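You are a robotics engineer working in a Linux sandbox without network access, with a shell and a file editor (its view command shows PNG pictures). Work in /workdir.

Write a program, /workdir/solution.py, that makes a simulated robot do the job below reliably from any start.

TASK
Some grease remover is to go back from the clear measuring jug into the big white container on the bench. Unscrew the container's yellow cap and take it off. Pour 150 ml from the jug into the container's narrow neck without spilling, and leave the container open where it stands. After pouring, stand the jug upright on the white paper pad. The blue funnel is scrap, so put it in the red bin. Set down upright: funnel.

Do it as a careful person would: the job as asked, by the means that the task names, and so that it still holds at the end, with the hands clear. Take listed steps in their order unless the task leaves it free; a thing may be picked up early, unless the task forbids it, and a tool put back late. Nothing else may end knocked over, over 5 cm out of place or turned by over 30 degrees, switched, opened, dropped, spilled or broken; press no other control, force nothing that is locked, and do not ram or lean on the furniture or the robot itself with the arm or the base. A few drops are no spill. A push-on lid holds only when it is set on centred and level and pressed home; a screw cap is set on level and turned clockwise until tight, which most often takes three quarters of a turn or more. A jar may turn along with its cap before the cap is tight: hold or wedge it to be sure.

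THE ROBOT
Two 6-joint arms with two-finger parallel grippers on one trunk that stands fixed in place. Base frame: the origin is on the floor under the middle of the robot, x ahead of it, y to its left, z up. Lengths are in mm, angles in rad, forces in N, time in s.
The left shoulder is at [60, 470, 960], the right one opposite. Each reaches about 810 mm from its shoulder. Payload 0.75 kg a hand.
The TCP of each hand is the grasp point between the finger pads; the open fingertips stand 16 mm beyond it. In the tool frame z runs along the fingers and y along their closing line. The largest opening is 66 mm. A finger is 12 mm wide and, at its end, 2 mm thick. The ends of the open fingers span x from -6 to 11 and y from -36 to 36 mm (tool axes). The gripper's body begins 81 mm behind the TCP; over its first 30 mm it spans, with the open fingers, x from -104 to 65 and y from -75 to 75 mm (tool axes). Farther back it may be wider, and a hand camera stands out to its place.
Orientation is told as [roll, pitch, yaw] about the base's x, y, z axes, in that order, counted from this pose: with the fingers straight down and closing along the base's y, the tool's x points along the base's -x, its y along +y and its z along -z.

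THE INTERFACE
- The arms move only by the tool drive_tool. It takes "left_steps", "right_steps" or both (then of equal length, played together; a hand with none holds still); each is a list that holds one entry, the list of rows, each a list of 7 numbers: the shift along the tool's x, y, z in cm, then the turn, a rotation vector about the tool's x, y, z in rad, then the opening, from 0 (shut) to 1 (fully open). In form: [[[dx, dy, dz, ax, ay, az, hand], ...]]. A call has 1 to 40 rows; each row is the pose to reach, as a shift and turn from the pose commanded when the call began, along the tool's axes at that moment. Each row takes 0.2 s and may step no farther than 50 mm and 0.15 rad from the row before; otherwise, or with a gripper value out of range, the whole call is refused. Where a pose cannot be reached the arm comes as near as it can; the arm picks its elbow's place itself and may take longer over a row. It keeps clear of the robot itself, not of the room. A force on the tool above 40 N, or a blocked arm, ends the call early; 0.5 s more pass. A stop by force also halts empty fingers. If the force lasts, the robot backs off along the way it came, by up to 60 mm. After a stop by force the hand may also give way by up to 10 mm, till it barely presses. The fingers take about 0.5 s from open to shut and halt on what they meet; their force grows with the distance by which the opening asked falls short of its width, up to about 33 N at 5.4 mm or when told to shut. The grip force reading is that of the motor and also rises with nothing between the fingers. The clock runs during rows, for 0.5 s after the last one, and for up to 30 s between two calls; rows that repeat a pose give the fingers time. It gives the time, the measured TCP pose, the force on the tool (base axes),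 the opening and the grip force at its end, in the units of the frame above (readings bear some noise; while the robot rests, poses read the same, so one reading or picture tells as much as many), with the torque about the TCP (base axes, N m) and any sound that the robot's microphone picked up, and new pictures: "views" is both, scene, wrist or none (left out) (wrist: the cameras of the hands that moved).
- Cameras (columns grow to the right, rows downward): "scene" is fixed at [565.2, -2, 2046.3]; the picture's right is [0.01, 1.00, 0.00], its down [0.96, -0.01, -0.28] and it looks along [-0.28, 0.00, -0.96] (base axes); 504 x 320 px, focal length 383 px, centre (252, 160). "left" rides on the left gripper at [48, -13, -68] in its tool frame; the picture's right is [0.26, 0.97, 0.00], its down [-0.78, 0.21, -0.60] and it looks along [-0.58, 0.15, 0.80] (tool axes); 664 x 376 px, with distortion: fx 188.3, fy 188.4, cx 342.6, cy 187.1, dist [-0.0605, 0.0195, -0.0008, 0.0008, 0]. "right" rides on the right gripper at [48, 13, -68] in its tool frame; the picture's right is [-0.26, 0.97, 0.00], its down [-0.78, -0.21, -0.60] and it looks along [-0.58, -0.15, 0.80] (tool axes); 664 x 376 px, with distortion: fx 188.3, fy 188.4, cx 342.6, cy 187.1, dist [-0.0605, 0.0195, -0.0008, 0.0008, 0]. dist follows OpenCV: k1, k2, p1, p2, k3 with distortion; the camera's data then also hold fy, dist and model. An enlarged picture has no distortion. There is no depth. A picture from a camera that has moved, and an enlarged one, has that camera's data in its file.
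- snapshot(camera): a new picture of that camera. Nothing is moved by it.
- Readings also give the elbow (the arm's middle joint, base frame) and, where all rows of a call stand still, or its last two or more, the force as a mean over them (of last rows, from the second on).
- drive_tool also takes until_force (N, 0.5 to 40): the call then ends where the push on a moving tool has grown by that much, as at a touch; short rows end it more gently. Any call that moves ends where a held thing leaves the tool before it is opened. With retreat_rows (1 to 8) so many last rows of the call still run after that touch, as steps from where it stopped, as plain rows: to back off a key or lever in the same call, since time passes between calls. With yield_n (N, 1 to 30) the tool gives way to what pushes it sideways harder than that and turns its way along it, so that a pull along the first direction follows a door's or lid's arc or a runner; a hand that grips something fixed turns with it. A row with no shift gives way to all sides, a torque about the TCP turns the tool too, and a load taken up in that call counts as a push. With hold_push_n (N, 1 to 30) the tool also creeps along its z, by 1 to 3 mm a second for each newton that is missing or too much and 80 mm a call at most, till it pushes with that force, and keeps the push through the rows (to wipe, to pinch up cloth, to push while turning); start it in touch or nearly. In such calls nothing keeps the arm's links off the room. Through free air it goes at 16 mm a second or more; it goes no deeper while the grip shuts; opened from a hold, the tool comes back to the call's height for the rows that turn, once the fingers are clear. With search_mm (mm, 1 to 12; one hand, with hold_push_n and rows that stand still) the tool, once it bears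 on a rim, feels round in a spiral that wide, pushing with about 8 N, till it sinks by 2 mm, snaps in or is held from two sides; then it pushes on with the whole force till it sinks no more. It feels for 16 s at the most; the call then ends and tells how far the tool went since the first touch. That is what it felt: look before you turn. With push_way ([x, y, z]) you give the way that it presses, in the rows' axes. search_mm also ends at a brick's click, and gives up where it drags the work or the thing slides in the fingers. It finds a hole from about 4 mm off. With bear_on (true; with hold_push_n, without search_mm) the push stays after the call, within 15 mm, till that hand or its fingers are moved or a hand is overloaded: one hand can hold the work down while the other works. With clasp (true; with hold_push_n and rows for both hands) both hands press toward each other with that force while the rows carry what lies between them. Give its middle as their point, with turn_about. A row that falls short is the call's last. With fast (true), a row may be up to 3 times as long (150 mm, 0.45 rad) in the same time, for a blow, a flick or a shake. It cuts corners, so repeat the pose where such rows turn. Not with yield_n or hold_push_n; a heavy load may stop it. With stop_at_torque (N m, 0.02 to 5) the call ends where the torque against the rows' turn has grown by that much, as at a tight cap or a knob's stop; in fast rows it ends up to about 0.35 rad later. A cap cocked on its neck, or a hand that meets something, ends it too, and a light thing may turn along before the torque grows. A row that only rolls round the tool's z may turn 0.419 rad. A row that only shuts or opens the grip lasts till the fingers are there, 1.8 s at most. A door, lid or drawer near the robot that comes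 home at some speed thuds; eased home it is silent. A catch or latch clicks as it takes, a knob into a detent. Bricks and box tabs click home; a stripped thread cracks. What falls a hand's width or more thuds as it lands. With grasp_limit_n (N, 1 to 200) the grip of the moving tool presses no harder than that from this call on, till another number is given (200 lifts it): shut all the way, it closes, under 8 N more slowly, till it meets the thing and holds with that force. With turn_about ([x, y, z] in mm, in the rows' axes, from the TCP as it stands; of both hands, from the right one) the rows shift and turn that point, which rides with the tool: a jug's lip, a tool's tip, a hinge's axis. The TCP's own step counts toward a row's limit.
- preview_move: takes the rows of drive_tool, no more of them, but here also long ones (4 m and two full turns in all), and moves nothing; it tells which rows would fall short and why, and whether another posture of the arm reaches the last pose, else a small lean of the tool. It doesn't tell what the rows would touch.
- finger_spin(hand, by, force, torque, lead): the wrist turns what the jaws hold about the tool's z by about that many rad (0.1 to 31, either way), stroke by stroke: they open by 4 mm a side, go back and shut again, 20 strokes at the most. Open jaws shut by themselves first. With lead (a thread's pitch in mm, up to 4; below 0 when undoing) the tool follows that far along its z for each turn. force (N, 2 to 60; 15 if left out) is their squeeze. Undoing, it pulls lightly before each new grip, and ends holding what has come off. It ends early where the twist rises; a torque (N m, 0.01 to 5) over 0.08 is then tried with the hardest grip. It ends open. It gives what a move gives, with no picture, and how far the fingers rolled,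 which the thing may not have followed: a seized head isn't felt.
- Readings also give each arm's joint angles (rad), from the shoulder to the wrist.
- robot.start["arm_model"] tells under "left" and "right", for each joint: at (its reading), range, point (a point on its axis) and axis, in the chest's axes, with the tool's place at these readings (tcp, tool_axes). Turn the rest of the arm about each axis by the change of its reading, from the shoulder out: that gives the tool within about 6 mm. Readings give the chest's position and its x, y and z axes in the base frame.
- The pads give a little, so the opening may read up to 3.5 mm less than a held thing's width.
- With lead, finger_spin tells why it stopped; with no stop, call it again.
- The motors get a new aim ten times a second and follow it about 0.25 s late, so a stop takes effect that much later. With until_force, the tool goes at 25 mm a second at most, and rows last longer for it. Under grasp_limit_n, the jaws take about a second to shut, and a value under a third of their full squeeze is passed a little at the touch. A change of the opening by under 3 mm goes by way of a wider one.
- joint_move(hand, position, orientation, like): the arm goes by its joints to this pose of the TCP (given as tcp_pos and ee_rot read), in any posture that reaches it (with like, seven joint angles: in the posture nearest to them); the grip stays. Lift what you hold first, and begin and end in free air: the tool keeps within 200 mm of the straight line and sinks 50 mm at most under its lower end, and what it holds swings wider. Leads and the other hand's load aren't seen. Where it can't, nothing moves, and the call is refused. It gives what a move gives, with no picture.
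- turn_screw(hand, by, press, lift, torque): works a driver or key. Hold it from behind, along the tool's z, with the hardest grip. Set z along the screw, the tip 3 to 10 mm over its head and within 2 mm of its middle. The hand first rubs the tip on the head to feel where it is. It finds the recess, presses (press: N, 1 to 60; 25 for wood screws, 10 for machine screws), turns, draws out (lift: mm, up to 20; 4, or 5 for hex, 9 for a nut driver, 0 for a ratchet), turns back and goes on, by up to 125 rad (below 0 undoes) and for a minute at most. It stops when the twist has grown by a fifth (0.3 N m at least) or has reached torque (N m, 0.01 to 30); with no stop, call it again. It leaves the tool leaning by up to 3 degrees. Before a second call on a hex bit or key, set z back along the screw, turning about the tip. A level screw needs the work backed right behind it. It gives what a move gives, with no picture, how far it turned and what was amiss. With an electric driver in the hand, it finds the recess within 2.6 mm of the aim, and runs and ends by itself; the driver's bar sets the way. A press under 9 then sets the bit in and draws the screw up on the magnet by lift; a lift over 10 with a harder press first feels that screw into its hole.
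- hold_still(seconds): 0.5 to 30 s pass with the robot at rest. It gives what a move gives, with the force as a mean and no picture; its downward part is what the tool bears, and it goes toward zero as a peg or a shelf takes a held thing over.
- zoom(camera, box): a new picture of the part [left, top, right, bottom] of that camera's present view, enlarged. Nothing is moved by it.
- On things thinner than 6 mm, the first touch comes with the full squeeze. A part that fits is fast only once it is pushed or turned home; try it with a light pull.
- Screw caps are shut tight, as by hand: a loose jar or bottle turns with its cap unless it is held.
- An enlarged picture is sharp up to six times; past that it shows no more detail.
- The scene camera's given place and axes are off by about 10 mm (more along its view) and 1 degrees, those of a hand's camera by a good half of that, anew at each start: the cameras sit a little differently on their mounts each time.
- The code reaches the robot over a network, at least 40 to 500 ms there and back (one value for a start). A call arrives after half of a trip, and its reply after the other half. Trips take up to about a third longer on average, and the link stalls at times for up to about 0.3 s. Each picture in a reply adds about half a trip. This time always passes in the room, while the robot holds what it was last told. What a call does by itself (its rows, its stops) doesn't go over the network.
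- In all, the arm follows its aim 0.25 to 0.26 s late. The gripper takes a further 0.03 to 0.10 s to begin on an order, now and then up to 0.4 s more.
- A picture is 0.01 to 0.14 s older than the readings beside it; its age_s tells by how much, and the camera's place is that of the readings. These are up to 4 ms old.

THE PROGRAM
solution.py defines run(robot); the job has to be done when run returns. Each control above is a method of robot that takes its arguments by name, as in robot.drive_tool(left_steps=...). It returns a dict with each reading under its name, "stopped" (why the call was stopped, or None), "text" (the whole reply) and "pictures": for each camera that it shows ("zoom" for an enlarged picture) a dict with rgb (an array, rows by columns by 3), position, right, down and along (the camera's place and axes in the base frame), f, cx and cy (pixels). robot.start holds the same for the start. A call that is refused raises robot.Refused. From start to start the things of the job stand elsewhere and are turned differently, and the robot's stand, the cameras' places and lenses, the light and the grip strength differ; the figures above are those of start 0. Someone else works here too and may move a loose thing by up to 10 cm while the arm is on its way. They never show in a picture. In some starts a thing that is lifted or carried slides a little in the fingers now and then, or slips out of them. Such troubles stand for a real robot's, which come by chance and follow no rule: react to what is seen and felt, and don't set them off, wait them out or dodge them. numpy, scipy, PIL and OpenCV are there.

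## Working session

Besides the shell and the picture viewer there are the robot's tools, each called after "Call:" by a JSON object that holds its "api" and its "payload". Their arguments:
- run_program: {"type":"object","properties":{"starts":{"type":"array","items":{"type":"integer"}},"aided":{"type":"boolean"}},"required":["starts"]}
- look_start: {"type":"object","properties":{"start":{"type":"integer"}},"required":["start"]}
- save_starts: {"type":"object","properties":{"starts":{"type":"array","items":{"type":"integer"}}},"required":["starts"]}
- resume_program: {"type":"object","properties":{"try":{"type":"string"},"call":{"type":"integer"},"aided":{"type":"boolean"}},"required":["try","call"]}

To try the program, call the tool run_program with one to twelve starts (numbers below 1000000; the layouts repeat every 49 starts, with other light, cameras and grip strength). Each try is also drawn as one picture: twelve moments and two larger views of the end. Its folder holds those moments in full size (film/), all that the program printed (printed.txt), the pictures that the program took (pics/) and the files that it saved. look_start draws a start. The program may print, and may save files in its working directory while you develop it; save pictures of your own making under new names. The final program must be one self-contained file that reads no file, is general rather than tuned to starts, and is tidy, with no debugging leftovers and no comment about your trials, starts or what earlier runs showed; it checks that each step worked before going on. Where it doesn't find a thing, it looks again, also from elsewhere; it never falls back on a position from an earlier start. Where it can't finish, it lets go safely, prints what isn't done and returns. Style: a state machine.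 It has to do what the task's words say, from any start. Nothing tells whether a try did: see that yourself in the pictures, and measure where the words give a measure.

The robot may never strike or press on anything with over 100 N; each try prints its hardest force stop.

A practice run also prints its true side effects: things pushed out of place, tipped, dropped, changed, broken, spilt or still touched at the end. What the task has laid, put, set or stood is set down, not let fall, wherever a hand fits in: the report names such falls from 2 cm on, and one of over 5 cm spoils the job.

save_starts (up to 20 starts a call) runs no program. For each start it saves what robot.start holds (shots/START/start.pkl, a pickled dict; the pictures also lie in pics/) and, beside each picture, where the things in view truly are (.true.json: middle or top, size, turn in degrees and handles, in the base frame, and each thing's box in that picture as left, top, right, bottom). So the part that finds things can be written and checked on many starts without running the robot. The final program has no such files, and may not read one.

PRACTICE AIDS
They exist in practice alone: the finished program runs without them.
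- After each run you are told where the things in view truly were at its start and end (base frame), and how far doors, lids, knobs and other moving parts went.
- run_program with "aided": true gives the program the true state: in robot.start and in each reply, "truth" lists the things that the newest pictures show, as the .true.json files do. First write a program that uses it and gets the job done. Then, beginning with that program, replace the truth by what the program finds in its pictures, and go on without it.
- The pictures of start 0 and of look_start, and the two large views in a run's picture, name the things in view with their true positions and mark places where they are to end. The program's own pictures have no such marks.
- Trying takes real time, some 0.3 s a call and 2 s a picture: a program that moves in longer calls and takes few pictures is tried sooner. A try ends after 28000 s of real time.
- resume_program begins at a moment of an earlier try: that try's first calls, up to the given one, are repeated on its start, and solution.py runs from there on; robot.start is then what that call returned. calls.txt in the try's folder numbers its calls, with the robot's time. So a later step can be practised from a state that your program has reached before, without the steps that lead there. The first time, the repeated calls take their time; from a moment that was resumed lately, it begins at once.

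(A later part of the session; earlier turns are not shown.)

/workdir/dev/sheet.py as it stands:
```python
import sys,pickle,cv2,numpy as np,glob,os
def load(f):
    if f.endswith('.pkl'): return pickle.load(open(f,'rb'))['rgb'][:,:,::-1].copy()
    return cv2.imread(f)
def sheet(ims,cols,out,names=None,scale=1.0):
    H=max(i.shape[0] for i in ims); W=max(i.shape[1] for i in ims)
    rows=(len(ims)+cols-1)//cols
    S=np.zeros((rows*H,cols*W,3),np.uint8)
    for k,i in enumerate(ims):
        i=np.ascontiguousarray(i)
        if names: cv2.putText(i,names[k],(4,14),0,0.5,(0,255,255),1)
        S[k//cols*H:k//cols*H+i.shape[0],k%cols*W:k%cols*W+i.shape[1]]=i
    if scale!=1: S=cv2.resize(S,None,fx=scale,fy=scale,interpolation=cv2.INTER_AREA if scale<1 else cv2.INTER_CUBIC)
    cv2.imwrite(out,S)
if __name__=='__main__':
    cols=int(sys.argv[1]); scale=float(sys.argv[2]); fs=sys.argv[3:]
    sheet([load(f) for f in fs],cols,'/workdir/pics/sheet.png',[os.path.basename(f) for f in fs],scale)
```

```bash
        """Finds the neck, which also shows what is upright; later calls make sure that it is still there."""
        first = self.frame is None
        N = pose(self.mouth) if first else self.frame @ pose(self.mouth)
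        view = self.eyes.zoom("left", N[:3, 3], 60 if first else 45)
        if first:
            x = best_fit(view, neck_model(N), np.zeros(6), [15, 15, 15, 0.05, 0.05, 0], 80)[1]
            N = moved(N, x, np.zeros(3))
            view = self.eyes.zoom("left", N[:3, 3], 45)
        score, x = best_fit(view, neck_model(N), np.zeros(6), [3, 3, 3, 0.02 * first, 0.02 * first, 0], 8, (10, 6, 4, 3, 2))
        if score < 0.4:
            raise Setback("the neck is not where it was")
        self.frame = moved(N, x, np.zeros(3)) @ pose(-self.mouth)

    def see_jug(self, reach=4.0):
        """Measures how the jug lies in the hand; gives what it holds."""
        guess = self.frame @ self.jug
        view = self.eyes.zoom("left", carry(guess, [-25, 0, 65]), 75)
        model = jug_model(guess, view.p, self.frame[:3, 2])
        for reach in (reach, 14.0):
            score, x = best_fit(view, model, [0] * 6 + [self.ml], [reach] * 3 + [reach / 180] * 3 + [30], round(reach ** 2 / 6),
                                (24, 16, 10, 10, 6, 6, 4, 3, 2)[reach < 5:])
            if score > 0.42:
                self.grip = inverse(inverse(self.frame) @ moved(guess, x, JUG_MIDDLE)) @ self.arm.pose
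                return x[6]
        raise Setback("the jug does not show in the hand")

    def aim(self, tilt):
        return pour_step(self.mouth, self.azimuth, tilt, self.onset)

    def miss(self):
        """From the lip to where it should be at this tilt."""
        return carry(self.aim(tilt_of(self.jug)), JUG_LIP) - carry(self.jug, JUG_LIP)

    def tilt_to(self, tilt):
        """Tilts with the whole arm."""
        now = tilt_of(self.jug)
        steps = np.linspace(now, tilt, math.ceil(abs(tilt - now) / 0.12) + 1)[1:] if tilt != now else [tilt]
        self.arm.move(*(self.aim(step) @ self.grip for step in steps), pace=GENTLE)

    def nod_to(self, tilt):
        """Tilts about the lip with the wrist alone, which moves finely; with the whole arm if that won't do."""
        J, T = self.jug, self.arm.pose
        wrist = backed(T, HAND)[:3, 3]
        lever = carry(J, JUG_LIP) - wrist
        rates = np.vstack([np.cross(np.eye(3), lever).T, 500 * unit(np.cross(UP, J[:3, 2]))])
        vector = np.linalg.lstsq(rates, [*self.miss(), 500 * (tilt - tilt_of(J))], rcond=None)[0]
        if abs(self.miss() @ unit(lever)) > 4 or abs(swung(J, wrist, vector)[2, 1]) > 0.08:
            self.tilt_to(tilt)
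        else:
            self.arm.move(swung(T, wrist, vector), pace=GENTLE)

    def measure(self):
        """What the jug holds, seen at a slight tilt where the reading is steady."""
        self.ml = self.see_jug(14.0)
        for _ in range(2):
            self.tilt_to(JUG_SHOW_TILT)
            self.ml = self.see_jug(6.0)
        self.ml = (self.ml + self.see_jug()) / 2
        return self.ml

    def approach(self):
        """Brings the lip over the neck, at a tilt just short of the flow."""
        ready = brim_tilt(self.ml + 45)
        for tilt in np.linspace(JUG_SHOW_TILT, ready, 5)[1:]:
            self.tilt_to(tilt)
            self.see_jug(6.0)
        self.see_neck()
        for _ in range(6):
            self.see_jug()
            if np.linalg.norm(self.miss()) < 3.5:
                return
            self.nod_to(ready)
        raise Setback("the lip does not come to rest over the neck")

    def run_down_to(self, wanted):
        """Keeps a thin stream going till the jug holds what is wanted. The head is what lies above the lip."""
        boost, history = 0.0, [(self.clock, self.ml)]
        for _ in range(150):
            tilt = tilt_of(self.jug)
            head = np.interp(self.ml - wanted, [5, 40], [52, 62]) + boost
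            astray = np.linalg.norm(self.miss()[:2]) > 8
            self.nod_to(tilt - 0.04 if astray else np.clip(brim_tilt(self.ml - head), tilt - 0.03, tilt + 0.02))
            seen = self.see_jug()
            fastest = np.interp(self.ml - brim_volume(tilt_of(self.jug)), [0, 40, 60, 80], [0.5, 3, 10, 20])
            self.ml = float(np.clip(seen, self.ml - fastest * (self.clock - history[-1][0]), self.ml + 4))
            history.append((self.clock, self.ml))
            flow = -np.polyfit(*np.array(history[-4:]).T, 1)[0]
            if self.ml - 0.8 * max(flow, 0) <= wanted:
                return
            if len(history) > 6 and not astray:
                boost = np.clip(boost + np.clip(3.5 - flow, -3, 0.8 * max(0, 2.5 - flow)), -25, 30)
        raise Setback("the liquid does not run as it should")

    def withdraw(self):
        """Stops the stream, lets the last drop fall and takes the jug back from the neck."""
        self.nod_to(tilt_of(self.jug) - 0.07)
        self.arm.grip(0.0)
        self.tilt_to(JUG_SHOW_TILT)
EOF
cat > src/j_job.py <<'EOF'


# ---------------------------------------------------------------- the state machine

TASKS = {"open": "the cap is not off the container", "pour": f"{AMOUNT:.0f} ml are not poured",
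         "stand": "the jug is not on the pad", "scrap": "the funnel is not upright in the bin"}
WIDTHS = {"container": (14, 27), "cap": (41, 51), "jug": (5, 14), "bow": (16, 25), "funnel": (4, 16)}
OVERVIEWS = [("right", (330, -330, 1250), (450, -250, BENCH)), ("left", (330, 330, 1250), (450, 200, BENCH))]
UNSCREWED, THREAD_RISE = 5.1, 0.6
SHORTFALL = 8.0
ATTEMPTS = 5


class Job:
    """Each state is a method that does one step, checks it and names the next state."""

    def __init__(self, robot):
        self.room = Room()
        self.link = Link(robot, self.room)
        self.arms = {side: Arm(self.link, side) for side in OTHER}
        self.eyes = Eyes(self.link)
        self.done, self.failures, self.task = set(), dict.fromkeys(TASKS, 0), "open"
        self.aligned = False
        self.holder = self.turner = None
        self.origins = {}
        self.ml, self.poured, self.full = 350.0, 0.0, None

    # ------------------------------------------------------------ shared steps

    def need(self, *names):
        for name in names:
            if name not in self.room.poses():
                raise Setback(f"the {name} was not found")

    def park(self, side):
        """Opens an empty hand, draws it back from whatever it is at and parks the arm."""
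        arm = self.arms[side]
        if arm.load or np.abs(arm.q - PARK).max() < 0.1:
            return
        if arm.opening == 0:
            arm.grip(min(1.0, (arm.width + 24) / 66))
        if self.room.gaps(side, arm.q[None], arm.opening).min() < 12:
            ways = (trace(side, line(arm.pose, shifted(backed(arm.pose, back), UP * up)), arm.q)
                    for back, up in ((65, 0), (55, 25), (35, 45), (0, 50)))
            ways = [Q for Q in ways if Q is not None and np.abs(np.diff(Q, axis=0)).max() < 1]
            if ways:
                arm.follow(max(ways, key=lambda Q: np.minimum(self.room.gaps(side, Q, arm.opening).min(1), 10).mean()), STEADY)
        arm.travel(PARK)

    def seek(self, name, *shapes):
        """Looks for a thing from above, then with the hands' cameras. Gives the shape in which it shows."""
        known = self.room.things.get(name)
        for camera, eye, target in [("scene", None, None)] + OVERVIEWS:
            if camera != "scene":
                if self.arms[camera].load:
                    continue
                self.arms[camera].travel(ik(camera, gaze(camera, np.array(eye, float), np.array(target), 0))[0])
            found = next(((shape, T) for shape in shapes for T in [self.eyes.find(camera, shape, known)] if T is not None), None)
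            if camera != "scene":
                self.park(camera)
            if found:
                self.room.things[name] = found[1]
                return found[0]
        self.room.things.pop(name, None)
        return None

    def close_in(self, plan, name, opening, look):
        """Goes to a grasp in stages; before each, look(guess, reach) gives the score and the pose of the thing."""
        arm, T = self.arms[plan.side], self.room.things[name]
        arm.travel(plan.path[0], opening, 30 if self.aligned else 50)
        for reach, distance in ((14.0 if self.aligned else 22.0, 45), (6.0, 0)):
            score, T = look(T, reach)
            if score < 0.35:
                raise Setback(f"the {name} is not where it was")
            if not self.aligned:
                self.eyes.align("cap", pose([*carry(T, UP * CAP_SEAT)[:2], BENCH + CAP_SEAT]))
                self.aligned = True
            arm.settle(backed(T @ plan.grip, distance))
        return T

    def clasp(self, arm, part):
        arm.grip(0.0)
        self.check_grip(arm, part)

    def check_grip(self, arm, part):
        if not WIDTHS[part][0] < arm.width < WIDTHS[part][1]:
            raise Setback(f"the {arm.side} hand does not have the {part}")

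    def pick_up(self, arm, name, grip, tilt, lifted):
        self.origins[name] = arm.pose
        del self.room.things[name]
        arm.load = Load(name, grip, tilt)
        arm.move(lifted, pace=GENTLE, free=False)
        self.check_grip(arm, name)

    def let_go(self, arm, opening):
        name, at = arm.load.name, self.room.poses()[arm.load.name]
        self.room.things[name], arm.load = pose([*at[:2, 3], BENCH], rotz(yaw_of(at))), None
        arm.grip(opening)

    def offset_over(self, arm):
        """How far the load in the hand is from where it is thought to be, seen from above along with its place."""
        name = arm.load.name
        under = STANDS_ON[name]
        score, T = self.eyes.examine("scene", under, self.room.things[under], yaws=(0,))
        if score < LOOKS[under].good or apart(T, self.room.things[under]) > 12:
            raise Setback(f"the {under} is not where it was")
        score, T = self.eyes.examine("scene", name, self.room.poses()[name], yaws=(0,))
        by = T[:3, 3] - self.room.poses()[name][:3, 3]
        return by * (score > 0.8 * LOOKS[name].good and np.linalg.norm(by) < 35)

    # ------------------------------------------------------------ states

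    def survey(self):
        """Parks the empty hands, finds all things anew and sees what is done."""
        for side in OTHER:
            self.park(side)
        held = {load.name for load in self.room.loads.values() if load}
        shapes = ("container", "open container")[::-1 if self.turner else 1]
        self.done = {"open"} if self.seek("container", *shapes) == "open container" and "cap" not in held else set()
        for name in ("jug", "pad", "funnel", "bin") + ("cap",) * ("open" in self.done):
            if name not in held:
                self.seek(name, name)
        if self.poured > AMOUNT - SHORTFALL:
            self.done.add("pour")
        for task, name, half_sizes in (("stand", "jug", (32, 16)), ("scrap", "funnel", (30, 75))):
            if {name, STANDS_ON[name]} <= set(self.room.things):
                at = carry(inverse(self.room.things[STANDS_ON[name]]), self.room.things[name][:3, 3])
                self.done |= {task} if np.all(np.abs(at[:2]) < half_sizes) else set()
        return "choose"

    def choose(self):
        """The next state, by what the hands hold and by what is still to do."""
        open_tasks = [task for task in TASKS if task not in self.done and self.failures[task] < ATTEMPTS]
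        if "open" not in self.done:
            open_tasks = [task for task in open_tasks if task not in ("pour", "stand")]
        held = next((load.name for load in self.room.loads.values() if load), None)
        self.task = next(iter(open_tasks), None)
        if held:
            return {("cap", "open"): "lay_cap", ("jug", "pour"): "pour", ("jug", "stand"): "stand_jug",
                    ("funnel", "scrap"): "bin_funnel"}.get((held, self.task), "put_back")
        return {"open": "hold_container", "pour": "take_jug", "stand": "take_jug", "scrap": "take_funnel", None: "end"}[self.task]

    def hold_container(self):
        self.need("container")
        plan = plan_opening(self.room)
        self.holder, self.turner = self.arms[plan.side], self.arms[OTHER[plan.side]]
        self.close_in(plan, "container", BAR_OPENING,
                      lambda T, reach: self.eyes.refine(plan.side, "container", T, np.array([35.0, 0, 225]), 110, reach))
        self.clasp(self.holder, "container")
        return "unscrew_cap"

    def unscrew_cap(self):
        arm = self.turner
        plan = best(strokes(self.room, arm.side), "turn the cap")
        R = (self.room.things["container"] @ plan.grip)[:3, :3]
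        cap = shifted(self.room.things["container"], UP * CAP_SEAT)
        arm.travel(plan.path[0], 1.0)

        def look(reach):
            score, T = self.eyes.refine(arm.side, "cap", cap, UP * 11, 45 + reach, reach)
            if score < 0.5:
                raise Setback("the cap is not where it was")
            return pose(carry(T, UP * 11) - UP * 11), pose(carry(T, UP * 11) + UP * 4, R)

        cap, grasp = look(14.0)
        arm.settle(backed(grasp, 40))
        for turned in np.arange(plan.extra, 3 * UNSCREWED, plan.extra):
            cap, grasp = look(6.0)
            arm.settle(grasp)
            self.clasp(arm, "cap")
            self.check_grip(self.holder, "container")
            arc = stroke_poses(grasp, grasp[:3, 3], plan.extra)
            arc = [shifted(T, UP * rise) for T, rise in zip(arc, np.linspace(0, THREAD_RISE * plan.extra, len(arc)))]
            arm.follow(arm.path(arc), (20, 0.08), free=False)
            self.check_grip(arm, "cap")
            if turned >= UNSCREWED and self.lift_cap(arm, arc[-1]):
                arm.load = Load("cap", inverse(cap) @ grasp, 1.2)
                return "release_container"
            arm.grip(1.0)
            arm.follow(arm.path(arc[::-1]))
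        raise Setback("the cap does not come off")

    def lift_cap(self, arm, T):
        """Pulls lightly; a cap that is free comes along."""
        before = arm.pose[2, 3]
        arm.move(shifted(T, UP * 22), pace=GENTLE, free=False)
        if arm.pose[2, 3] - before < 11:
            arm.move(T, pace=GENTLE, free=False)
            return False
        arm.move(shifted(backed(T, 15), UP * 38), pace=GENTLE)
        self.check_grip(arm, "cap")
        return True

    def release_container(self):
        self.eyes.align("cap", pose(carry(self.room.poses()["cap"], UP * 11) - UP * 11))
        self.park(self.holder.side)
        return "lay_cap"

    def lay_cap(self):
        arm = self.turner
        plan = best(cap_places(self.room, arm.side, self.eyes.bare()), "lay the cap down")
        arm.travel(plan.path[0])
        self.check_grip(arm, "cap")
        arm.lower(fk(arm.side, plan.path[-1]))
        self.let_go(arm, 1.0)
        return "survey"

    def take_jug(self):
        self.need("container", "jug", "pad")
        grasps = ranked(handle_grasps(self.room))
        plans = ranked(jug_jobs(self.room, self.ml)) if self.task == "pour" else grasps
        if not plans or (grasps[0].cost > 6 and ranked(jug_turns(self.room))):
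            return "swivel_jug"
        arm = self.arms["right"]

        def look(T, reach):
            score, T, self.ml = self.eyes.gauge(T, self.ml, reach)
            return score, T

        J = self.close_in(plans[0], "jug", HANDLE_OPENING, look)
        self.clasp(arm, "jug")
        grip = sagged(plans[0].grip)
        self.pick_up(arm, "jug", grip, JUG_CARRY_TILT, shifted(J @ grip, UP * 60))
        return "choose"

    def swivel_jug(self):
        """Turns the standing jug by its handle till the handle is easy to take."""
        plan, arm = best(jug_turns(self.room), "take the jug"), self.arms["right"]
        J = self.close_in(plan, "jug", BOW_OPENING,
                          lambda T, reach: self.eyes.refine("right", "jug", T, np.array([35.0, 0, 125]), 90, reach))
        self.clasp(arm, "bow")
        arm.follow(arm.path(stroke_poses(fk("right", arm.goal), carry(J, UP * 131), plan.extra)), STEADY, free=False)
        self.room.things["jug"] = self.room.things["jug"] @ pose([0, 0, 0], rotz(plan.extra))
        self.failures[self.task] += 0.5
        return "survey"

    def pour(self):
        self.need("container")
        arm = self.arms["right"]
        plan = best(pours(self.room, arm.load, arm.q, self.ml), "pour")
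        azimuth, lookout = plan.extra
        self.arms["left"].travel(lookout)
        pour = Pour(self.eyes, arm, azimuth, self.ml)
        arm.travel(plan.path[0])
        self.check_grip(arm, "jug")
        pour.see_neck()
        self.ml = pour.measure()
        self.full = self.full or self.ml
        for _ in range(3):
            if self.full - self.ml > AMOUNT - SHORTFALL:
                break
            try:
                pour.approach()
                pour.run_down_to(self.full - AMOUNT - 4)
            finally:
                self.ml = pour.ml
                pour.withdraw()
            self.ml = pour.measure()
        self.poured = self.full - self.ml
        arm.load = arm.load._replace(grip=pour.grip)
        if self.poured < AMOUNT - SHORTFALL:
            raise Setback("too little has been poured")
        self.done.add("pour")
        self.park("left")
        return "choose"

    def stand_jug(self):
        self.need("pad")
        arm = self.arms["right"]
        plan = best(jug_places(self.room, arm.load, arm.q), "stand the jug on the pad")
        arm.travel(plan.path[0])
        self.check_grip(arm, "jug")
        T = fk("right", plan.path[-1])
        arm.settle(shifted(T, UP * 45), 4.0)
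        arm.lower(shifted(T, -self.offset_over(arm)), 9.0)
        self.let_go(arm, HANDLE_OPENING)
        arm.move(backed(arm.pose, 45))
        self.ml = self.eyes.gauge(shifted(self.room.things["jug"], UP * PAD_TOP), self.ml)[2]
        self.failures["stand"] += 1
        return "survey"

    def take_funnel(self):
        self.need("funnel", "bin")
        plan, arm = best(funnel_jobs(self.room), "take the funnel"), self.arms["left"]
        F = self.close_in(plan, "funnel", SPOUT_OPENING, lambda T, reach: self.eyes.refine("left", "funnel", T, UP * 45, 90, reach))
        self.clasp(arm, "funnel")
        self.pick_up(arm, "funnel", plan.grip, 0.8, shifted(F @ plan.grip, UP * 40))
        return "choose"

    def bin_funnel(self):
        self.need("bin")
        arm = self.arms["left"]
        plan = best(funnel_places(self.room, arm.load, arm.q), "put the funnel in the bin")
        arm.travel(plan.path[0])
        self.check_grip(arm, "funnel")
        poses = [self.room.things["bin"] @ T for T in plan.extra]
        arm.settle(poses[0], 3.0)
        poses = [shifted(T, by) for by in [-self.offset_over(arm)] for T in poses]
        arm.settle(poses[0])
        for T in poses[1:-2]:
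            arm.move(T, pace=GENTLE)
        arm.lower(poses[-1])
        self.let_go(arm, 0.4)
        arm.move(shifted(backed(arm.pose, 30), UP * 20))
        self.failures["scrap"] += 1
        return "survey"

    def put_back(self):
        """Sets a load down where it was taken from."""
        arm = next(arm for arm in self.arms.values() if arm.load)
        T = self.origins[arm.load.name]
        arm.travel(trace(arm.side, [shifted(T, UP * 60)], arm.q)[0])
        arm.lower(T)
        self.let_go(arm, min(1.0, (arm.width + 24) / 66))
        return "survey"

    def recover(self, trouble):
        """Counts a setback and forgets a load that has left the hand."""
        print(f"Setback: {trouble}")
        if self.task:
            self.failures[self.task] += 1
        for arm in self.arms.values():
            if arm.load and arm.width < WIDTHS[arm.load.name][0]:
                self.let_go(arm, 0.5)
        return "survey"

    def report(self):
        for task, complaint in TASKS.items():
            if task not in self.done:
                print(f"Not done: {complaint}")
        print(f"Poured {self.poured:.0f} ml")


def run(robot):
    job = Job(robot)
    state = "survey"
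    for _ in range(150):
        try:
            state = getattr(job, state)()
        except Setback as trouble:
            state = job.recover(trouble)
        if state == "end":
            break
    job.report()
EOF
python3 - <<'EOF'
p='/workdir/src/d_things.py'; s=open(p).read()
s=s.replace("lambda x: carry(moved(T, x, pivot), shape.points), shape","lambda x: carry(moved(T, x, pivot), shape.points + shape.afloat * x[6]), shape")
open(p,'w').write(s)
p='/workdir/src/e_room.py'; s=open(p).read()
s=s.replace("def route(self, side, goal, opening=1.0):","def route(self, side, goal, opening=1.0, margin=30):").replace("30 if attempt < 600 else 15)","margin if attempt < 600 else 15)")
s=s.replace('''    def supposing(self''','''    def poses(self):
        """The poses of the things, those in the hands included."""
        held = {load.name: fk(side, self.joints[side]) @ inverse(load.grip) for side, load in self.loads.items() if load}
        return {**self.things, **held}

    def supposing(self''')
open(p,'w').write(s)
EOF
cat > dev/harness.py <<'EOF'


# ================================================================ development harness
import pickle as _pk, os as _os, glob as _gl, time as _tm, sys as _sys, traceback as _tb
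np.set_printoptions(suppress=True, linewidth=200, precision=2)
_LOG = open("log.txt", "w", buffering=1); _J = [None]; _N = [0]; _CALLS = [0]; _LAST = [None]
def _log(*a):
    t = _J[0].link.readings["clock"] if _J[0] else 0
    print("%6.1f #%d" % (t, _CALLS[0]), *a, file=_LOG)
def _d(T): return "(%.0f %.0f %.0f y%.0f t%.1f)" % (*T[:3, 3], math.degrees(yaw_of(T)), math.degrees(tilt_of(T)))
def _wrap(cls, name, after):
    f = getattr(cls, name)
    def g(self, *a, **k):
        r = f(self, *a, **k); after(self, r, *a, **k); return r
    setattr(cls, name, g)
def _truth(*names):
    ts = _J[0].link.readings.get("truth") or []
    return " ".join("%s=%s y%s t%s" % (t["name"].split()[-1], t["centre"], t.get("yaw"), t.get("tilt")) for t in ts if t["name"].split()[-1] in names)
_TN = {"open container": "container", "cap": "lid"}
_take = Link.take
def _tk(self, reply):
    if reply is not self.robot.start: _CALLS[0] += 1
    if reply.get("stopped"): _log("STOP", reply["stopped"])
    for k in reply:
        if "sound" in k and reply[k]: _log("SOUND", reply[k])
    return _take(self, reply)
Link.take = _tk
_view = Eyes.view
def _vw(self, camera, picture):
    v = _view(self, camera, picture)
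    if picture is not self.lenses[camera]:
        v.raw = dict(picture=picture, T=pose(v.p, v.R), gains=self.gains[camera], camera=camera, truth=self.link.readings.get("truth"),
                     joints=dict(self.room.joints), widths={s: self.link.readings[s + "_width"] for s in OTHER})
        _LAST[0] = v
    return v
Eyes.view = _vw
_fit = fit; _BEST = {}
def fit(view, model, x0, spread, reaches, start=None, covers=()):
    r = _fit(view, model, x0, spread, reaches, start, covers)
    if reaches[-1] == 2 and r[0] >= getattr(view, "top", (-1,))[0]: view.top = (r[0], model, r[1], covers)
    return r
def _keep(tag, **more):
    v = _LAST[0]
    if v is None or not hasattr(v, "top"): return ""
    score, (points, curves, _), x, covers = v.top; im = v.raw["picture"]["rgb"][:, :, ::-1].copy(); uv = v.project(points(x))
    for o in covers: cv2.polylines(im, [np.clip(o, -3000, 3000).astype(np.int32)], True, (0, 128, 255), 1)
    for (n, k, sg, *cov), col in zip(curves(uv, 2), [(0,255,0),(0,255,255),(255,0,255),(255,255,0),(0,0,255),(255,128,0),(255,255,255),(0,128,255)] * 2):
        if not len(sg): continue
        seg, t, _ = probes(uv, sg, 6); c = uv[seg[:, 0]] * (1 - t) + uv[seg[:, 1]] * t
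        for o in cov: c = c[~within(c, o)]
        for p in c:
            if np.abs(p).max() < 3000: cv2.circle(im, tuple(((p - .5) * 16).astype(int)), 14, col, -1, cv2.LINE_AA, 4)
    if v.R[2, 1] > 0.2 and v.raw["camera"] != "scene": im = cv2.rotate(im, cv2.ROTATE_180)
    name = "v%03d_%s" % (_CALLS[0], tag.replace(" ", "")); cv2.imwrite(name + ".jpg", im, [1, 88])
    raw = dict(v.raw, covers=covers, **more); raw["picture"] = dict(raw["picture"], rgb=cv2.imencode(".png", raw["picture"]["rgb"])[1])
    _pk.dump(raw, open(name + ".pk", "wb")); return name
_wrap(Eyes, "examine", lambda s, r, cam, name, guess, yaws=None: _log("examine", cam, name, _d(guess), "->", "%.2f" % r[0], _d(r[1]), _keep(name, guess=guess), _truth(_TN.get(name, name))))
_wrap(Eyes, "refine", lambda s, r, side, name, guess, pivot, *a: _log("refine", side, name, "%.2f" % r[0], "d", carry(r[1], pivot) - carry(guess, pivot), _d(r[1]), _keep("r" + name, guess=guess), _truth(_TN.get(name, name))))
_wrap(Eyes, "gauge", lambda s, r, guess, *a: _log("gauge %.2f ml %.1f" % (r[0], r[2]), "d", carry(r[1], JUG_MIDDLE) - carry(guess, JUG_MIDDLE), _d(r[1]), _keep("gauge", guess=guess), _truth("jug")))
_wrap(Eyes, "align", lambda s, r, *a: _log("align", s.offset))
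def _al(s, tag):
    G = fk(s.side, s.goal); _log(tag, s.side, s.pose[:3, 3].round(0), "err", (s.pose[:3, 3] - G[:3, 3]).round(1), "%.1fdeg" % math.degrees(np.linalg.norm(rotvec(s.pose[:3, :3] @ G[:3, :3].T))),
        "w %.1f" % s.width, "F", s.link.readings[s.side + "_ft_force"], "bend %.2f" % (s.q[2] - CRANK))
_wrap(Arm, "follow", lambda s, r, *a, **k: _al(s, "  mv"))
_wrap(Arm, "grip", lambda s, r, *a, **k: _al(s, "  grip"))
def _neck(f):
    def g(s):
        try: f(s)
        finally: _log("neck %.2f" % _LAST[0].top[0], s.frame is not None and (carry(s.frame, s.mouth) - s.mouth, np.degrees(s.frame[:2, 2])), _keep("neck", mouth=s.mouth, frame=s.frame), _truth("container"))
    return g
Pour.see_neck = _neck(Pour.see_neck)
def _jug(f):
    def g(s, *a):
        r = -1; guess = s.frame @ s.jug
        try: r = f(s, *a); return r
        finally: _log("JUG %.2f ml %.1f (%.1f) tilt %.2f head %.0f roll %.1f lip" % (_LAST[0].top[0], r, s.ml, math.degrees(tilt_of(s.jug)), s.ml - brim_volume(tilt_of(s.jug)), math.degrees(s.jug[2, 1])),
                      ((carry(s.jug, JUG_LIP) - s.mouth) @ rotz(s.azimuth)).round(1), _keep("jug", guess=guess, frame=s.frame, ml=s.ml), _truth("jug"))
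    return g
Pour.see_jug = _jug(Pour.see_jug)
_best = best
def best(plans, what):
    p = _best(plans, what); _log("plan", what, p.side, "%.1f" % p.cost); return p

def run(robot):
    key = "%.1f_%s" % (robot.start["clock"], robot.start["right_tcp_pos"])
    state, job = "survey", None
    if robot.start["clock"] > 0:
        for f in _gl.glob("/workdir/runs/*/state_*.pkl"):
            with open(f, "rb") as h:
                if _pk.load(h) == key: state, _CALLS[0], job = _load(h, robot); break
        assert job, "no saved state for " + key
    job = _J[0] = job or Job(robot); t0 = _tm.time(); setbacks = 0
    for _ in range(150):
        _log("STATE", state, "cpu %.0f real %.0f" % (_tm.process_time(), _tm.time() - t0))
        _save(job, state)
        if state == "end" or state in STOP_AT: break
        try:
            state = getattr(job, state)()
        except Setback as trouble:
            _log("SETBACK", trouble); print("#%d %s:" % (_CALLS[0], state), end=" "); setbacks += 1
            if setbacks > MAX_SETBACKS: print(trouble); break
            state = job.recover(trouble)
    job.report(); print("ml", job.full, job.ml, "real %.0f" % (_tm.time() - t0))
class _P(_pk.Pickler):
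    def persistent_id(self, o):
        if o is _J[0].link.robot: return "robot"
        if isinstance(o, type) and o.__name__ in globals() and globals()[o.__name__] is o and o.__module__ == Job.__module__: return o.__name__
def _save(job, state):
    r = job.link.readings
    with open("state_%03d_%s.pkl" % (_CALLS[0], state), "wb") as h:
        _pk.dump("%.1f_%s" % (r["clock"], r["right_tcp_pos"]), h); r.pop("pictures", None); _P(h, 2).dump((state, _CALLS[0], job))
def _load(h, robot):
    class U(_pk.Unpickler):
        def persistent_load(self, i): return robot if i == "robot" else globals()[i]
    return U(h).load()
EOF
cat > dev/build.sh <<'EOF'
#!/bin/bash
# build.sh final | build.sh dev [stop states] [max setbacks]
cd /workdir; cat src/*.py > solution.py
if [ "$1" != final ]; then cat dev/harness.py >> solution.py; echo "STOP_AT = '$2'.split(); MAX_SETBACKS = ${3:-99}" >> solution.py; fi
python3 -m py_compile solution.py && wc -l solution.py; rm -rf __pycache__
EOF
chmod +x dev/build.sh; dev/build.sh dev "take_jug" 0; python3 -m pyflakes solution.py 2>&1 | head
```

```text
1847 solution.py
python3.13: No module named pyflakes
```

Call:
{"api": "run_program", "payload": {"starts": [2], "aided": true}}

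```text
start 2: the program crashed; ended at 15 s after 16 calls; force stops 0; side effects: none; picture: runs/021_start2/film.png
truly, at the start (base frame, mm): grease remover container middle [309.0, 50.0, 941.0], turned 90.0 degrees; measuring jug middle [309.0, -240.0, 872.0], turned -90.0 degrees; inspection pad middle [522.0, -287.0, 804.0], turned -95.0 degrees; funnel middle [337.0, 340.0, 862.0], turned 154.0 degrees; reject bin top [464.0, 10.0, 804.0], turned 0.0 degrees; steel ring middle [607.0, 490.0, 893.0], turned -20.0 degrees; air valve middle [592.0, -450.0, 860.0], turned to 0.0 degrees (shut 0.0, open 90.0); lid middle [309.0, 50.0, 1075.0], turned 90.0 degrees
truly, at the end (base frame, mm): grease remover container middle [309.0, 50.0, 941.0], turned 90.0 degrees; measuring jug middle [309.0, -240.0, 872.0], turned -90.0 degrees; inspection pad middle [522.0, -287.0, 804.0], turned -95.0 degrees; funnel middle [337.0, 340.0, 862.0], turned 154.0 degrees; reject bin top [464.0, 10.0, 804.0], turned 0.0 degrees
truly, parts that move: air valve turns from 0 (shut) to 90 (open) degrees: 0 at the start, 0 to 0 on the way, 0 at the end
Traceback (most recent call last):
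  File "solution.py", line 1829, in run
    state = getattr(job, state)()
  File "solution.py", line 1509, in survey
    self.seek(name, name)
    ~~~~~~~~~^^^^^^^^^^^^
  File "solution.py", line 1444, in seek
    found = next(((shape, T) for shape in shapes for T in [self.eyes.find(camera, shape, known)] if T is not None), None)
  File "solution.py", line 1444, in <genexpr>
    found = next(((shape, T) for shape in shapes for T in [self.eyes.find(camera, shape, known)] if T is not None), None)
                                                           ~~~~~~~~~~~~~~^^^^^^^^^^^^^^^^^^^^^^
  File "solution.py", line 1225, in find
    found = max(found, self.examine(camera, name, guess), key=lambda a: a[0])
                       ~~~~~~~~~~~~^^^^^^^^^^^^^^^^^^^^^
  File "solution.py", line 1745, in g
    r = f(self, *a, **k); after(self, r, *a, **k); return r
                          ~~~~~^^^^^^^^^^^^^^^^^^
  File "solution.py", line 1788, in <lambda>
    _wrap(Eyes, "examine", lambda s, r, cam, name, guess, yaws=None: _log("examine", cam, name, _d(guess), "->", "%.2f" % r[0], _d(r[1]), _keep(name, guess=guess), _truth(_TN.get(name, name))))
                                                                                                                                                                    ~~~~~~^^^^^^^^^^^^^^^^^^^^^
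  File "solution.py", line 1749, in _truth
    return " ".join("%s=%s y%s t%s" % (t["name"].split()[-1], t["centre"], t.get("yaw"), t.get("tilt")) for t in ts if t["name"].split()[-1] in names)
           ~~~~~~~~^^^^^^^^^^^^^^^^^^^^^^^^^^^^^^^^^^^^^^^^^^^^^^^^^^^^^^^^^^^^^^^^^^^^^^^^^^^^^^^^^^^^^^^^^^^^^^^^^^^^^^^^^^^^^^^^^^^^^^^^^^^^^^^^^^^
  File "solution.py", line 1749, in <genexpr>
    return " ".join("%s=%s y%s t%s" % (t["name"].split()[-1], t["centre"], t.get("yaw"), t.get("tilt")) for t in ts if t["name"].split()[-1] in names)
                                                              ~^^^^^^^^^^
KeyError: 'centre'
```

```bash
cd /workdir; sed -i 's/t\["centre"\], t.get("yaw"), t.get("tilt")) for t in ts/t.get("centre", t.get("top")), t.get("yaw"), t.get("tilt")) for t in ts/' dev/harness.py; dev/build.sh dev "take_jug" 0
```

```text
1847 solution.py
```

Call:
{"api": "run_program", "payload": {"starts": [2], "aided": true}}

```text
start 2: the program ran to its end; ended at 118 s after 65 calls; force stops 0; side effects: degreaser/cap is still touched; picture: runs/022_start2/film.png
truly, at the start (base frame, mm): grease remover container middle [309.0, 50.0, 941.0], turned 90.0 degrees; measuring jug middle [309.0, -240.0, 872.0], turned -90.0 degrees; inspection pad middle [522.0, -287.0, 804.0], turned -95.0 degrees; funnel middle [337.0, 340.0, 862.0], turned 154.0 degrees; reject bin top [464.0, 10.0, 804.0], turned 0.0 degrees; steel ring middle [607.0, 490.0, 893.0], turned -20.0 degrees; air valve middle [592.0, -450.0, 860.0], turned to 0.0 degrees (shut 0.0, open 90.0); lid middle [309.0, 50.0, 1075.0], turned 90.0 degrees
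truly, at the end (base frame, mm): grease remover container middle [311.0, 50.0, 941.0], turned 90.0 degrees; measuring jug middle [309.0, -240.0, 872.0], turned -90.0 degrees; inspection pad middle [522.0, -287.0, 804.0], turned -95.0 degrees; funnel middle [337.0, 340.0, 862.0], turned 154.0 degrees; reject bin top [464.0, 10.0, 804.0], turned 0.0 degrees; lid middle [314.0, 39.0, 1133.0], turned 34.0 degrees; reject bin middle [464.0, 10.0, 862.0], turned 0.0 degrees; height gauge lever middle [607.0, 7.0, 938.0], turned to -0.0 degrees (shut 0.0, open 60.0); gauge platen middle [609.0, 50.0, 838.0], slid to -0.0 (shut 0.0, open 55.0); height gauge middle [629.0, 50.0, 905.0], turned -90.0 degrees
truly, parts that move: air valve turns from 0 (shut) to 90 (open) degrees: 0 at the start, 0 to 0 on the way, 0 at the end; height gauge lever turns from 0 (shut) to 60 (open) degrees: -0 at the start, -0 to -0 on the way, -0 at the end; gauge platen slides from 0 (shut) to 55 (open) mm: -0 at the start, -0 to -0 on the way, -0 at the end; height gauge zero button slides from 0 (shut) to 4 (open) mm: -0 at the start, -0 to -0 on the way, -0 at the end; tool drawer slides from 0 (shut) to 360 (open) mm: 0 at the start, 0 to 0 on the way, 0 at the end
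#65 lay_cap: no way to lay the cap down
Not done: the cap is not off the container
Not done: 150 ml are not poured
Not done: the jug is not on the pad
Not done: the funnel is not upright in the bin
Poured 0 ml
ml None 350.0 real 209
```

```bash
cd /workdir; cut -c1-200 $(ls -d runs/*/ | tail -1)log.txt
```

```text
   0.0 #0 STATE survey cpu 1 real 0
   2.5 #1   mv left [ 248.  629. 1153.] err [-0.2  0.7 -1.7] 0.7deg w 66.0 F [8.4, 4.6, 10.0] bend 1.51
   4.5 #2   mv right [ 250. -628. 1153.] err [ 2.   0.3 -1.7] 0.9deg w 66.0 F [8.4, -5.2, 11.2] bend 1.50
   4.5 #4 examine scene container (324 24 800 y0 t0.0) -> 0.56 (327 23 800 y90 t0.0) v004_container container=[309.0, 50.0, 941.0] y90.0 t0
   4.5 #5 examine scene container (476 -216 800 y0 t0.0) -> 0.24 (480 -220 800 y-25 t0.0) v005_container container=[309.0, 50.0, 941.0] y90.0 t0
   4.5 #6 examine scene container (304 -44 800 y0 t0.0) -> 0.24 (298 -36 800 y-164 t0.0) v006_container container=[309.0, 50.0, 941.0] y90.0 t0
   4.5 #7 examine scene container (292 88 800 y0 t0.0) -> 0.25 (288 89 800 y179 t0.0) v007_container container=[309.0, 50.0, 941.0] y90.0 t0
   4.5 #9 examine scene jug (332 -264 800 y0 t0.0) -> 0.80 (329 -255 800 y-90 t0.0) v009_jug jug=[309.0, -240.0, 872.0] y-90.0 t0
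   4.5 #11 examine scene pad (336 -72 800 y0 t0.0) -> 0.38 (322 -59 800 y0 t0.0) v011_pad pad=[522.0, -287.0, 804.0] y-95.0 t0
   4.5 #12 examine scene pad (552 -312 800 y0 t0.0) -> 1.00 (547 -320 800 y86 t0.0) v012_pad pad=[522.0, -287.0, 804.0] y-95.0 t0
   4.5 #14 examine scene funnel (356 308 800 y0 t0.0) -> 0.93 (364 309 800 y155 t0.0) v014_funnel funnel=[337.0, 340.0, 862.0] y154.0 t0
   4.5 #16 examine scene bin (496 -20 800 y0 t0.0) -> 0.63 (488 -11 800 y1 t0.0) v016_bin bin=[464.0, 10.0, 804.0] y0.0 tNone
   4.5 #16 STATE choose cpu 10 real 29
   4.5 #16 STATE hold_container cpu 10 real 29
   4.5 #16 plan hold the container and turn its cap left 4.1
  22.7 #18   mv left [ 322.  182. 1019.] err [-4.4 -2.3 -4.1] 1.7deg w 53.1 F [2.1, -1.1, 5.3] bend 2.06
  22.7 #19 refine left container 0.47 d [-0.14 30.28 -2.22] (331 73 796 y90 t5.0) v019_rcontainer container=[309.0, 50.0, 941.0] y90.0 t0
  22.7 #21 examine scene cap (326 50 1064 y0 t0.0) -> 1.00 (325 25 1064 y-3 t0.0) v021_cap lid=[309.0, 50.0, 1075.0] y90.0 t0
  22.7 #21 align [ 0.13 25.04  0.  ]
  26.4 #22   mv left [ 328.  173. 1013.] err [ 0.4 -0.9  0.7] 0.3deg w 53.1 F [-8.6, 6.4, -1.0] bend 2.02
  26.4 #23 refine left container 0.49 d [ 0.2   8.54 -2.91] (340 83 793 y92 t6.2) v023_rcontainer container=[309.0, 50.0, 941.0] y90.0 t0
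  28.3 #24   mv left [327. 141. 991.] err [-0.5 -0.5  0.1] 0.3deg w 53.1 F [2.8, 1.4, 6.4] bend 2.03
  29.6 #25   grip left [327. 141. 989.] err [-0.5 -1.1 -1.5] 0.3deg w 24.1 F [-0.3, -0.6, 4.3] bend 2.03
  29.6 #25 STATE unscrew_cap cpu 13 real 54
  29.6 #25 plan turn the cap right 3.5
  35.7 #26   mv right [ 262.   23. 1118.] err [-4.1  4.  -4.3] 1.5deg w 66.0 F [-1.9, -16.2, -6.0] bend 1.20
  35.7 #27 refine right cap 0.92 d [-16.27   5.76   5.36] (311 54 1069 y90 t2.8) v027_rcap lid=[310.0, 50.0, 1075.0] y89.0 t0
  37.2 #28   mv right [ 282.   39. 1105.] err [ 1.6 -0.6 -0.7] 0.4deg w 66.0 F [-3.5, -17.6, -6.4] bend 1.14
  37.2 #29 refine right cap 0.86 d [-0.42 -0.25 -1.02] (310 54 1068 y-0 t2.0) v029_rcap lid=[310.0, 50.0, 1075.0] y89.0 t0
  38.5 #30   mv right [ 312.   52. 1084.] err [ 1.8 -1.2  0.8] 0.4deg w 66.0 F [-5.7, -19.3, -4.8] bend 1.09
  39.2 #31   mv right [ 308.   56. 1084.] err [-2.5  2.6  0.7] 0.5deg w 66.0 F [-2.3, -16.8, -4.1] bend 1.09
  40.0 #32   mv right [ 312.   53. 1082.] err [ 1.7 -0.6 -0.9] 0.6deg w 66.0 F [1.0, 3.3, 4.5] bend 1.09
  40.8 #33   mv right [ 311.   53. 1080.] err [ 1.  -0.3 -3.1] 0.5deg w 66.0 F [1.3, 9.7, 4.2] bend 1.10
  42.2 #34   grip right [ 310.   55. 1080.] err [-0.1  1.3 -3. ] 0.4deg w 44.9 F [1.3, 7.6, 0.8] bend 1.10
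  50.0 #36   mv right [ 306.   54. 1072.] err [ -3.9  -0.1 -12.1] 2.1deg w 44.9 F [-18.4, -18.6, -12.1] bend 1.14
  52.3 #37   grip right [ 306.   54. 1073.] err [ -4.5   0.5 -10.9] 1.8deg w 66.0 F [-1.6, -0.1, -1.3] bend 1.14
  57.7 #38   mv right [ 310.   52. 1090.] err [-0.5 -1.9  7.1] 1.7deg w 66.0 F [-3.1, -19.8, -6.2] bend 1.10
  57.7 #39 refine right cap 0.89 d [-1.44  0.14 -0.22] (309 54 1068 y-0 t2.7) v039_rcap lid=[309.0, 49.0, 1076.0] y165.0 t0
  58.8 #40   mv right [ 310.   53. 1083.] err [ 0.7 -0.6 -0.2] 0.3deg w 66.0 F [-2.9, -20.4, -5.7] bend 1.09
  60.7 #41   grip right [ 308.   54. 1084.] err [-0.4  0.7  1.1] 0.2deg w 45.5 F [-3.7, -15.3, -1.0] bend 1.09
  68.3 #43   mv right [ 309.   54. 1076.] err [-0.3 -0.1 -7.8] 1.1deg w 45.5 F [-17.4, -19.3, -4.4] bend 1.15
  71.0 #44   grip right [ 308.   53. 1075.] err [-0.9 -0.7 -8.6] 1.4deg w 66.0 F [-2.9, -3.4, -1.3] bend 1.15
  76.3 #45   mv right [ 309.   53. 1087.] err [ 0.3 -0.3  3.7] 1.0deg w 66.0 F [-3.1, -19.2, -5.9] bend 1.09
  76.3 #46 refine right cap 0.96 d [ 0.43 -0.12 -0.01] (309 54 1068 y-0 t2.1) v046_rcap lid=[310.0, 50.0, 1077.0] y-119.0 t0
  77.4 #47   mv right [ 310.   53. 1084.] err [ 0.8 -0.7  1.2] 0.6deg w 66.0 F [0.7, 5.1, 6.2] bend 1.09
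  78.8 #48   grip right [ 308.   54. 1085.] err [-0.9  0.6  1.8] 0.7deg w 45.5 F [-0.2, -4.4, 1.9] bend 1.09
  86.3 #50   mv right [ 309.   53. 1077.] err [-0.7 -0.2 -6.7] 1.1deg w 45.5 F [-18.6, -19.2, -11.0] bend 1.14
  89.0 #51   grip right [ 308.   53. 1076.] err [-1.7 -0.4 -7.8] 1.4deg w 65.3 F [-1.9, 0.0, 0.6] bend 1.14
  94.4 #52   mv right [ 309.   55. 1088.] err [-0.2  0.9  5.3] 1.1deg w 65.3 F [-4.2, -19.7, -6.3] bend 1.10
  94.4 #53 refine right cap 0.97 d [0.61 0.05 1.24] (310 54 1069 y-0 t2.0) v053_rcap lid=[310.0, 50.0, 1078.0] y-41.0 t0
  95.5 #54   mv right [ 310.   55. 1085.] err [0.3 0.9 1. ] 0.3deg w 65.3 F [-2.1, -20.4, -5.8] bend 1.08
  96.9 #55   grip right [ 309.   55. 1085.] err [-1.1  1.8  0.5] 0.5deg w 45.5 F [-0.6, -5.6, 2.3] bend 1.07
 104.6 #57   mv right [ 309.   54. 1087.] err [-1.1  0.4  1.5] 0.7deg w 45.2 F [-16.5, -18.0, -6.8] bend 1.13
 105.8 #58   mv right [ 315.   54. 1107.] err [ 4.6  0.3 -0.4] 0.5deg w 45.2 F [-9.6, -9.0, -8.9] bend 1.05
 107.1 #59   mv right [ 312.   44. 1126.] err [-0.5  2.8 -5.5] 0.4deg w 45.2 F [0.2, 1.6, -7.5] bend 1.04
 107.1 #59 STATE release_container cpu 15 real 192
 107.1 #60 examine scene cap (312 44 1111 y0 t0.0) -> 0.83 (331 41 1111 y0 t0.0) v060_cap lid=[314.0, 40.0, 1128.0] y34.0 t2
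 107.1 #60 align [-19.1   28.23   0.  ]
 108.8 #61   grip left [326. 140. 989.] err [-1.3 -1.5 -1.7] 0.2deg w 48.2 F [-0.5, 1.3, 3.3] bend 2.03
 110.3 #62   mv left [ 323.  199. 1017.] err [ 0.3 -0.  -0.6] 0.3deg w 48.2 F [11.1, -6.8, -2.5] bend 2.08
 117.7 #64   mv left [ 248.  628. 1157.] err [-0.5 -0.3  1.9] 1.2deg w 48.2 F [1.1, 0.3, -8.7] bend 1.51
 117.7 #64 STATE lay_cap cpu 15 real 208
 117.7 #65 SETBACK no way to lay the cap down
```

```bash
cd /workdir; cat > dev/sh.sh <<'EOF'
#!/bin/bash
# sh.sh RUN cols scale patterns...
r=$(ls -d /workdir/runs/$1* | head -1); c=$2; s=$3; shift 3; fs=""
for p in "$@"; do fs="$fs $(ls $r/$p)"; done
python3 /workdir/dev/sheet.py $c $s $fs
EOF
chmod +x dev/sh.sh; dev/sh.sh 022 2 0.9 'v019*jpg' 'v023*jpg' 'v027*jpg' 'v039*jpg'; ls runs/022_start2/film runs/022_start2/pics | head -60 | tr '\n' ' '
```

```text
runs/022_start2/film: 00_0s.png 01_10s.png 02_12s.png 03_14s.png 04_28s.png 05_41s.png 06_49s.png 07_67s.png 08_85s.png 09_104s.png 10_110s.png 11_118s.png  runs/022_start2/pics: 000_left.json 000_left.png 000_right.json 000_right.png 000_scene.json 000_scene.png 003_scene.json 003_scene.png 004_zoom.json 004_zoom.png 005_zoom.json 005_zoom.png 006_zoom.json 006_zoom.png 007_zoom.json 007_zoom.png 008_scene.json 008_scene.png 009_zoom.json 009_zoom.png 010_scene.json 010_scene.png 011_zoom.json 011_zoom.png 012_zoom.json 012_zoom.png 013_scene.json 013_scene.png 014_zoom.json 014_zoom.png 015_scene.json 015_scene.png 016_zoom.json 016_zoom.png 020_zoom.json 020_zoom.png 021_zoom.json 021_zoom.png 022_zoom.json 022_zoom.png 024_zoom.json 024_zoom.png 030_zoom.json 030_zoom.png 032_zoom.json 
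```

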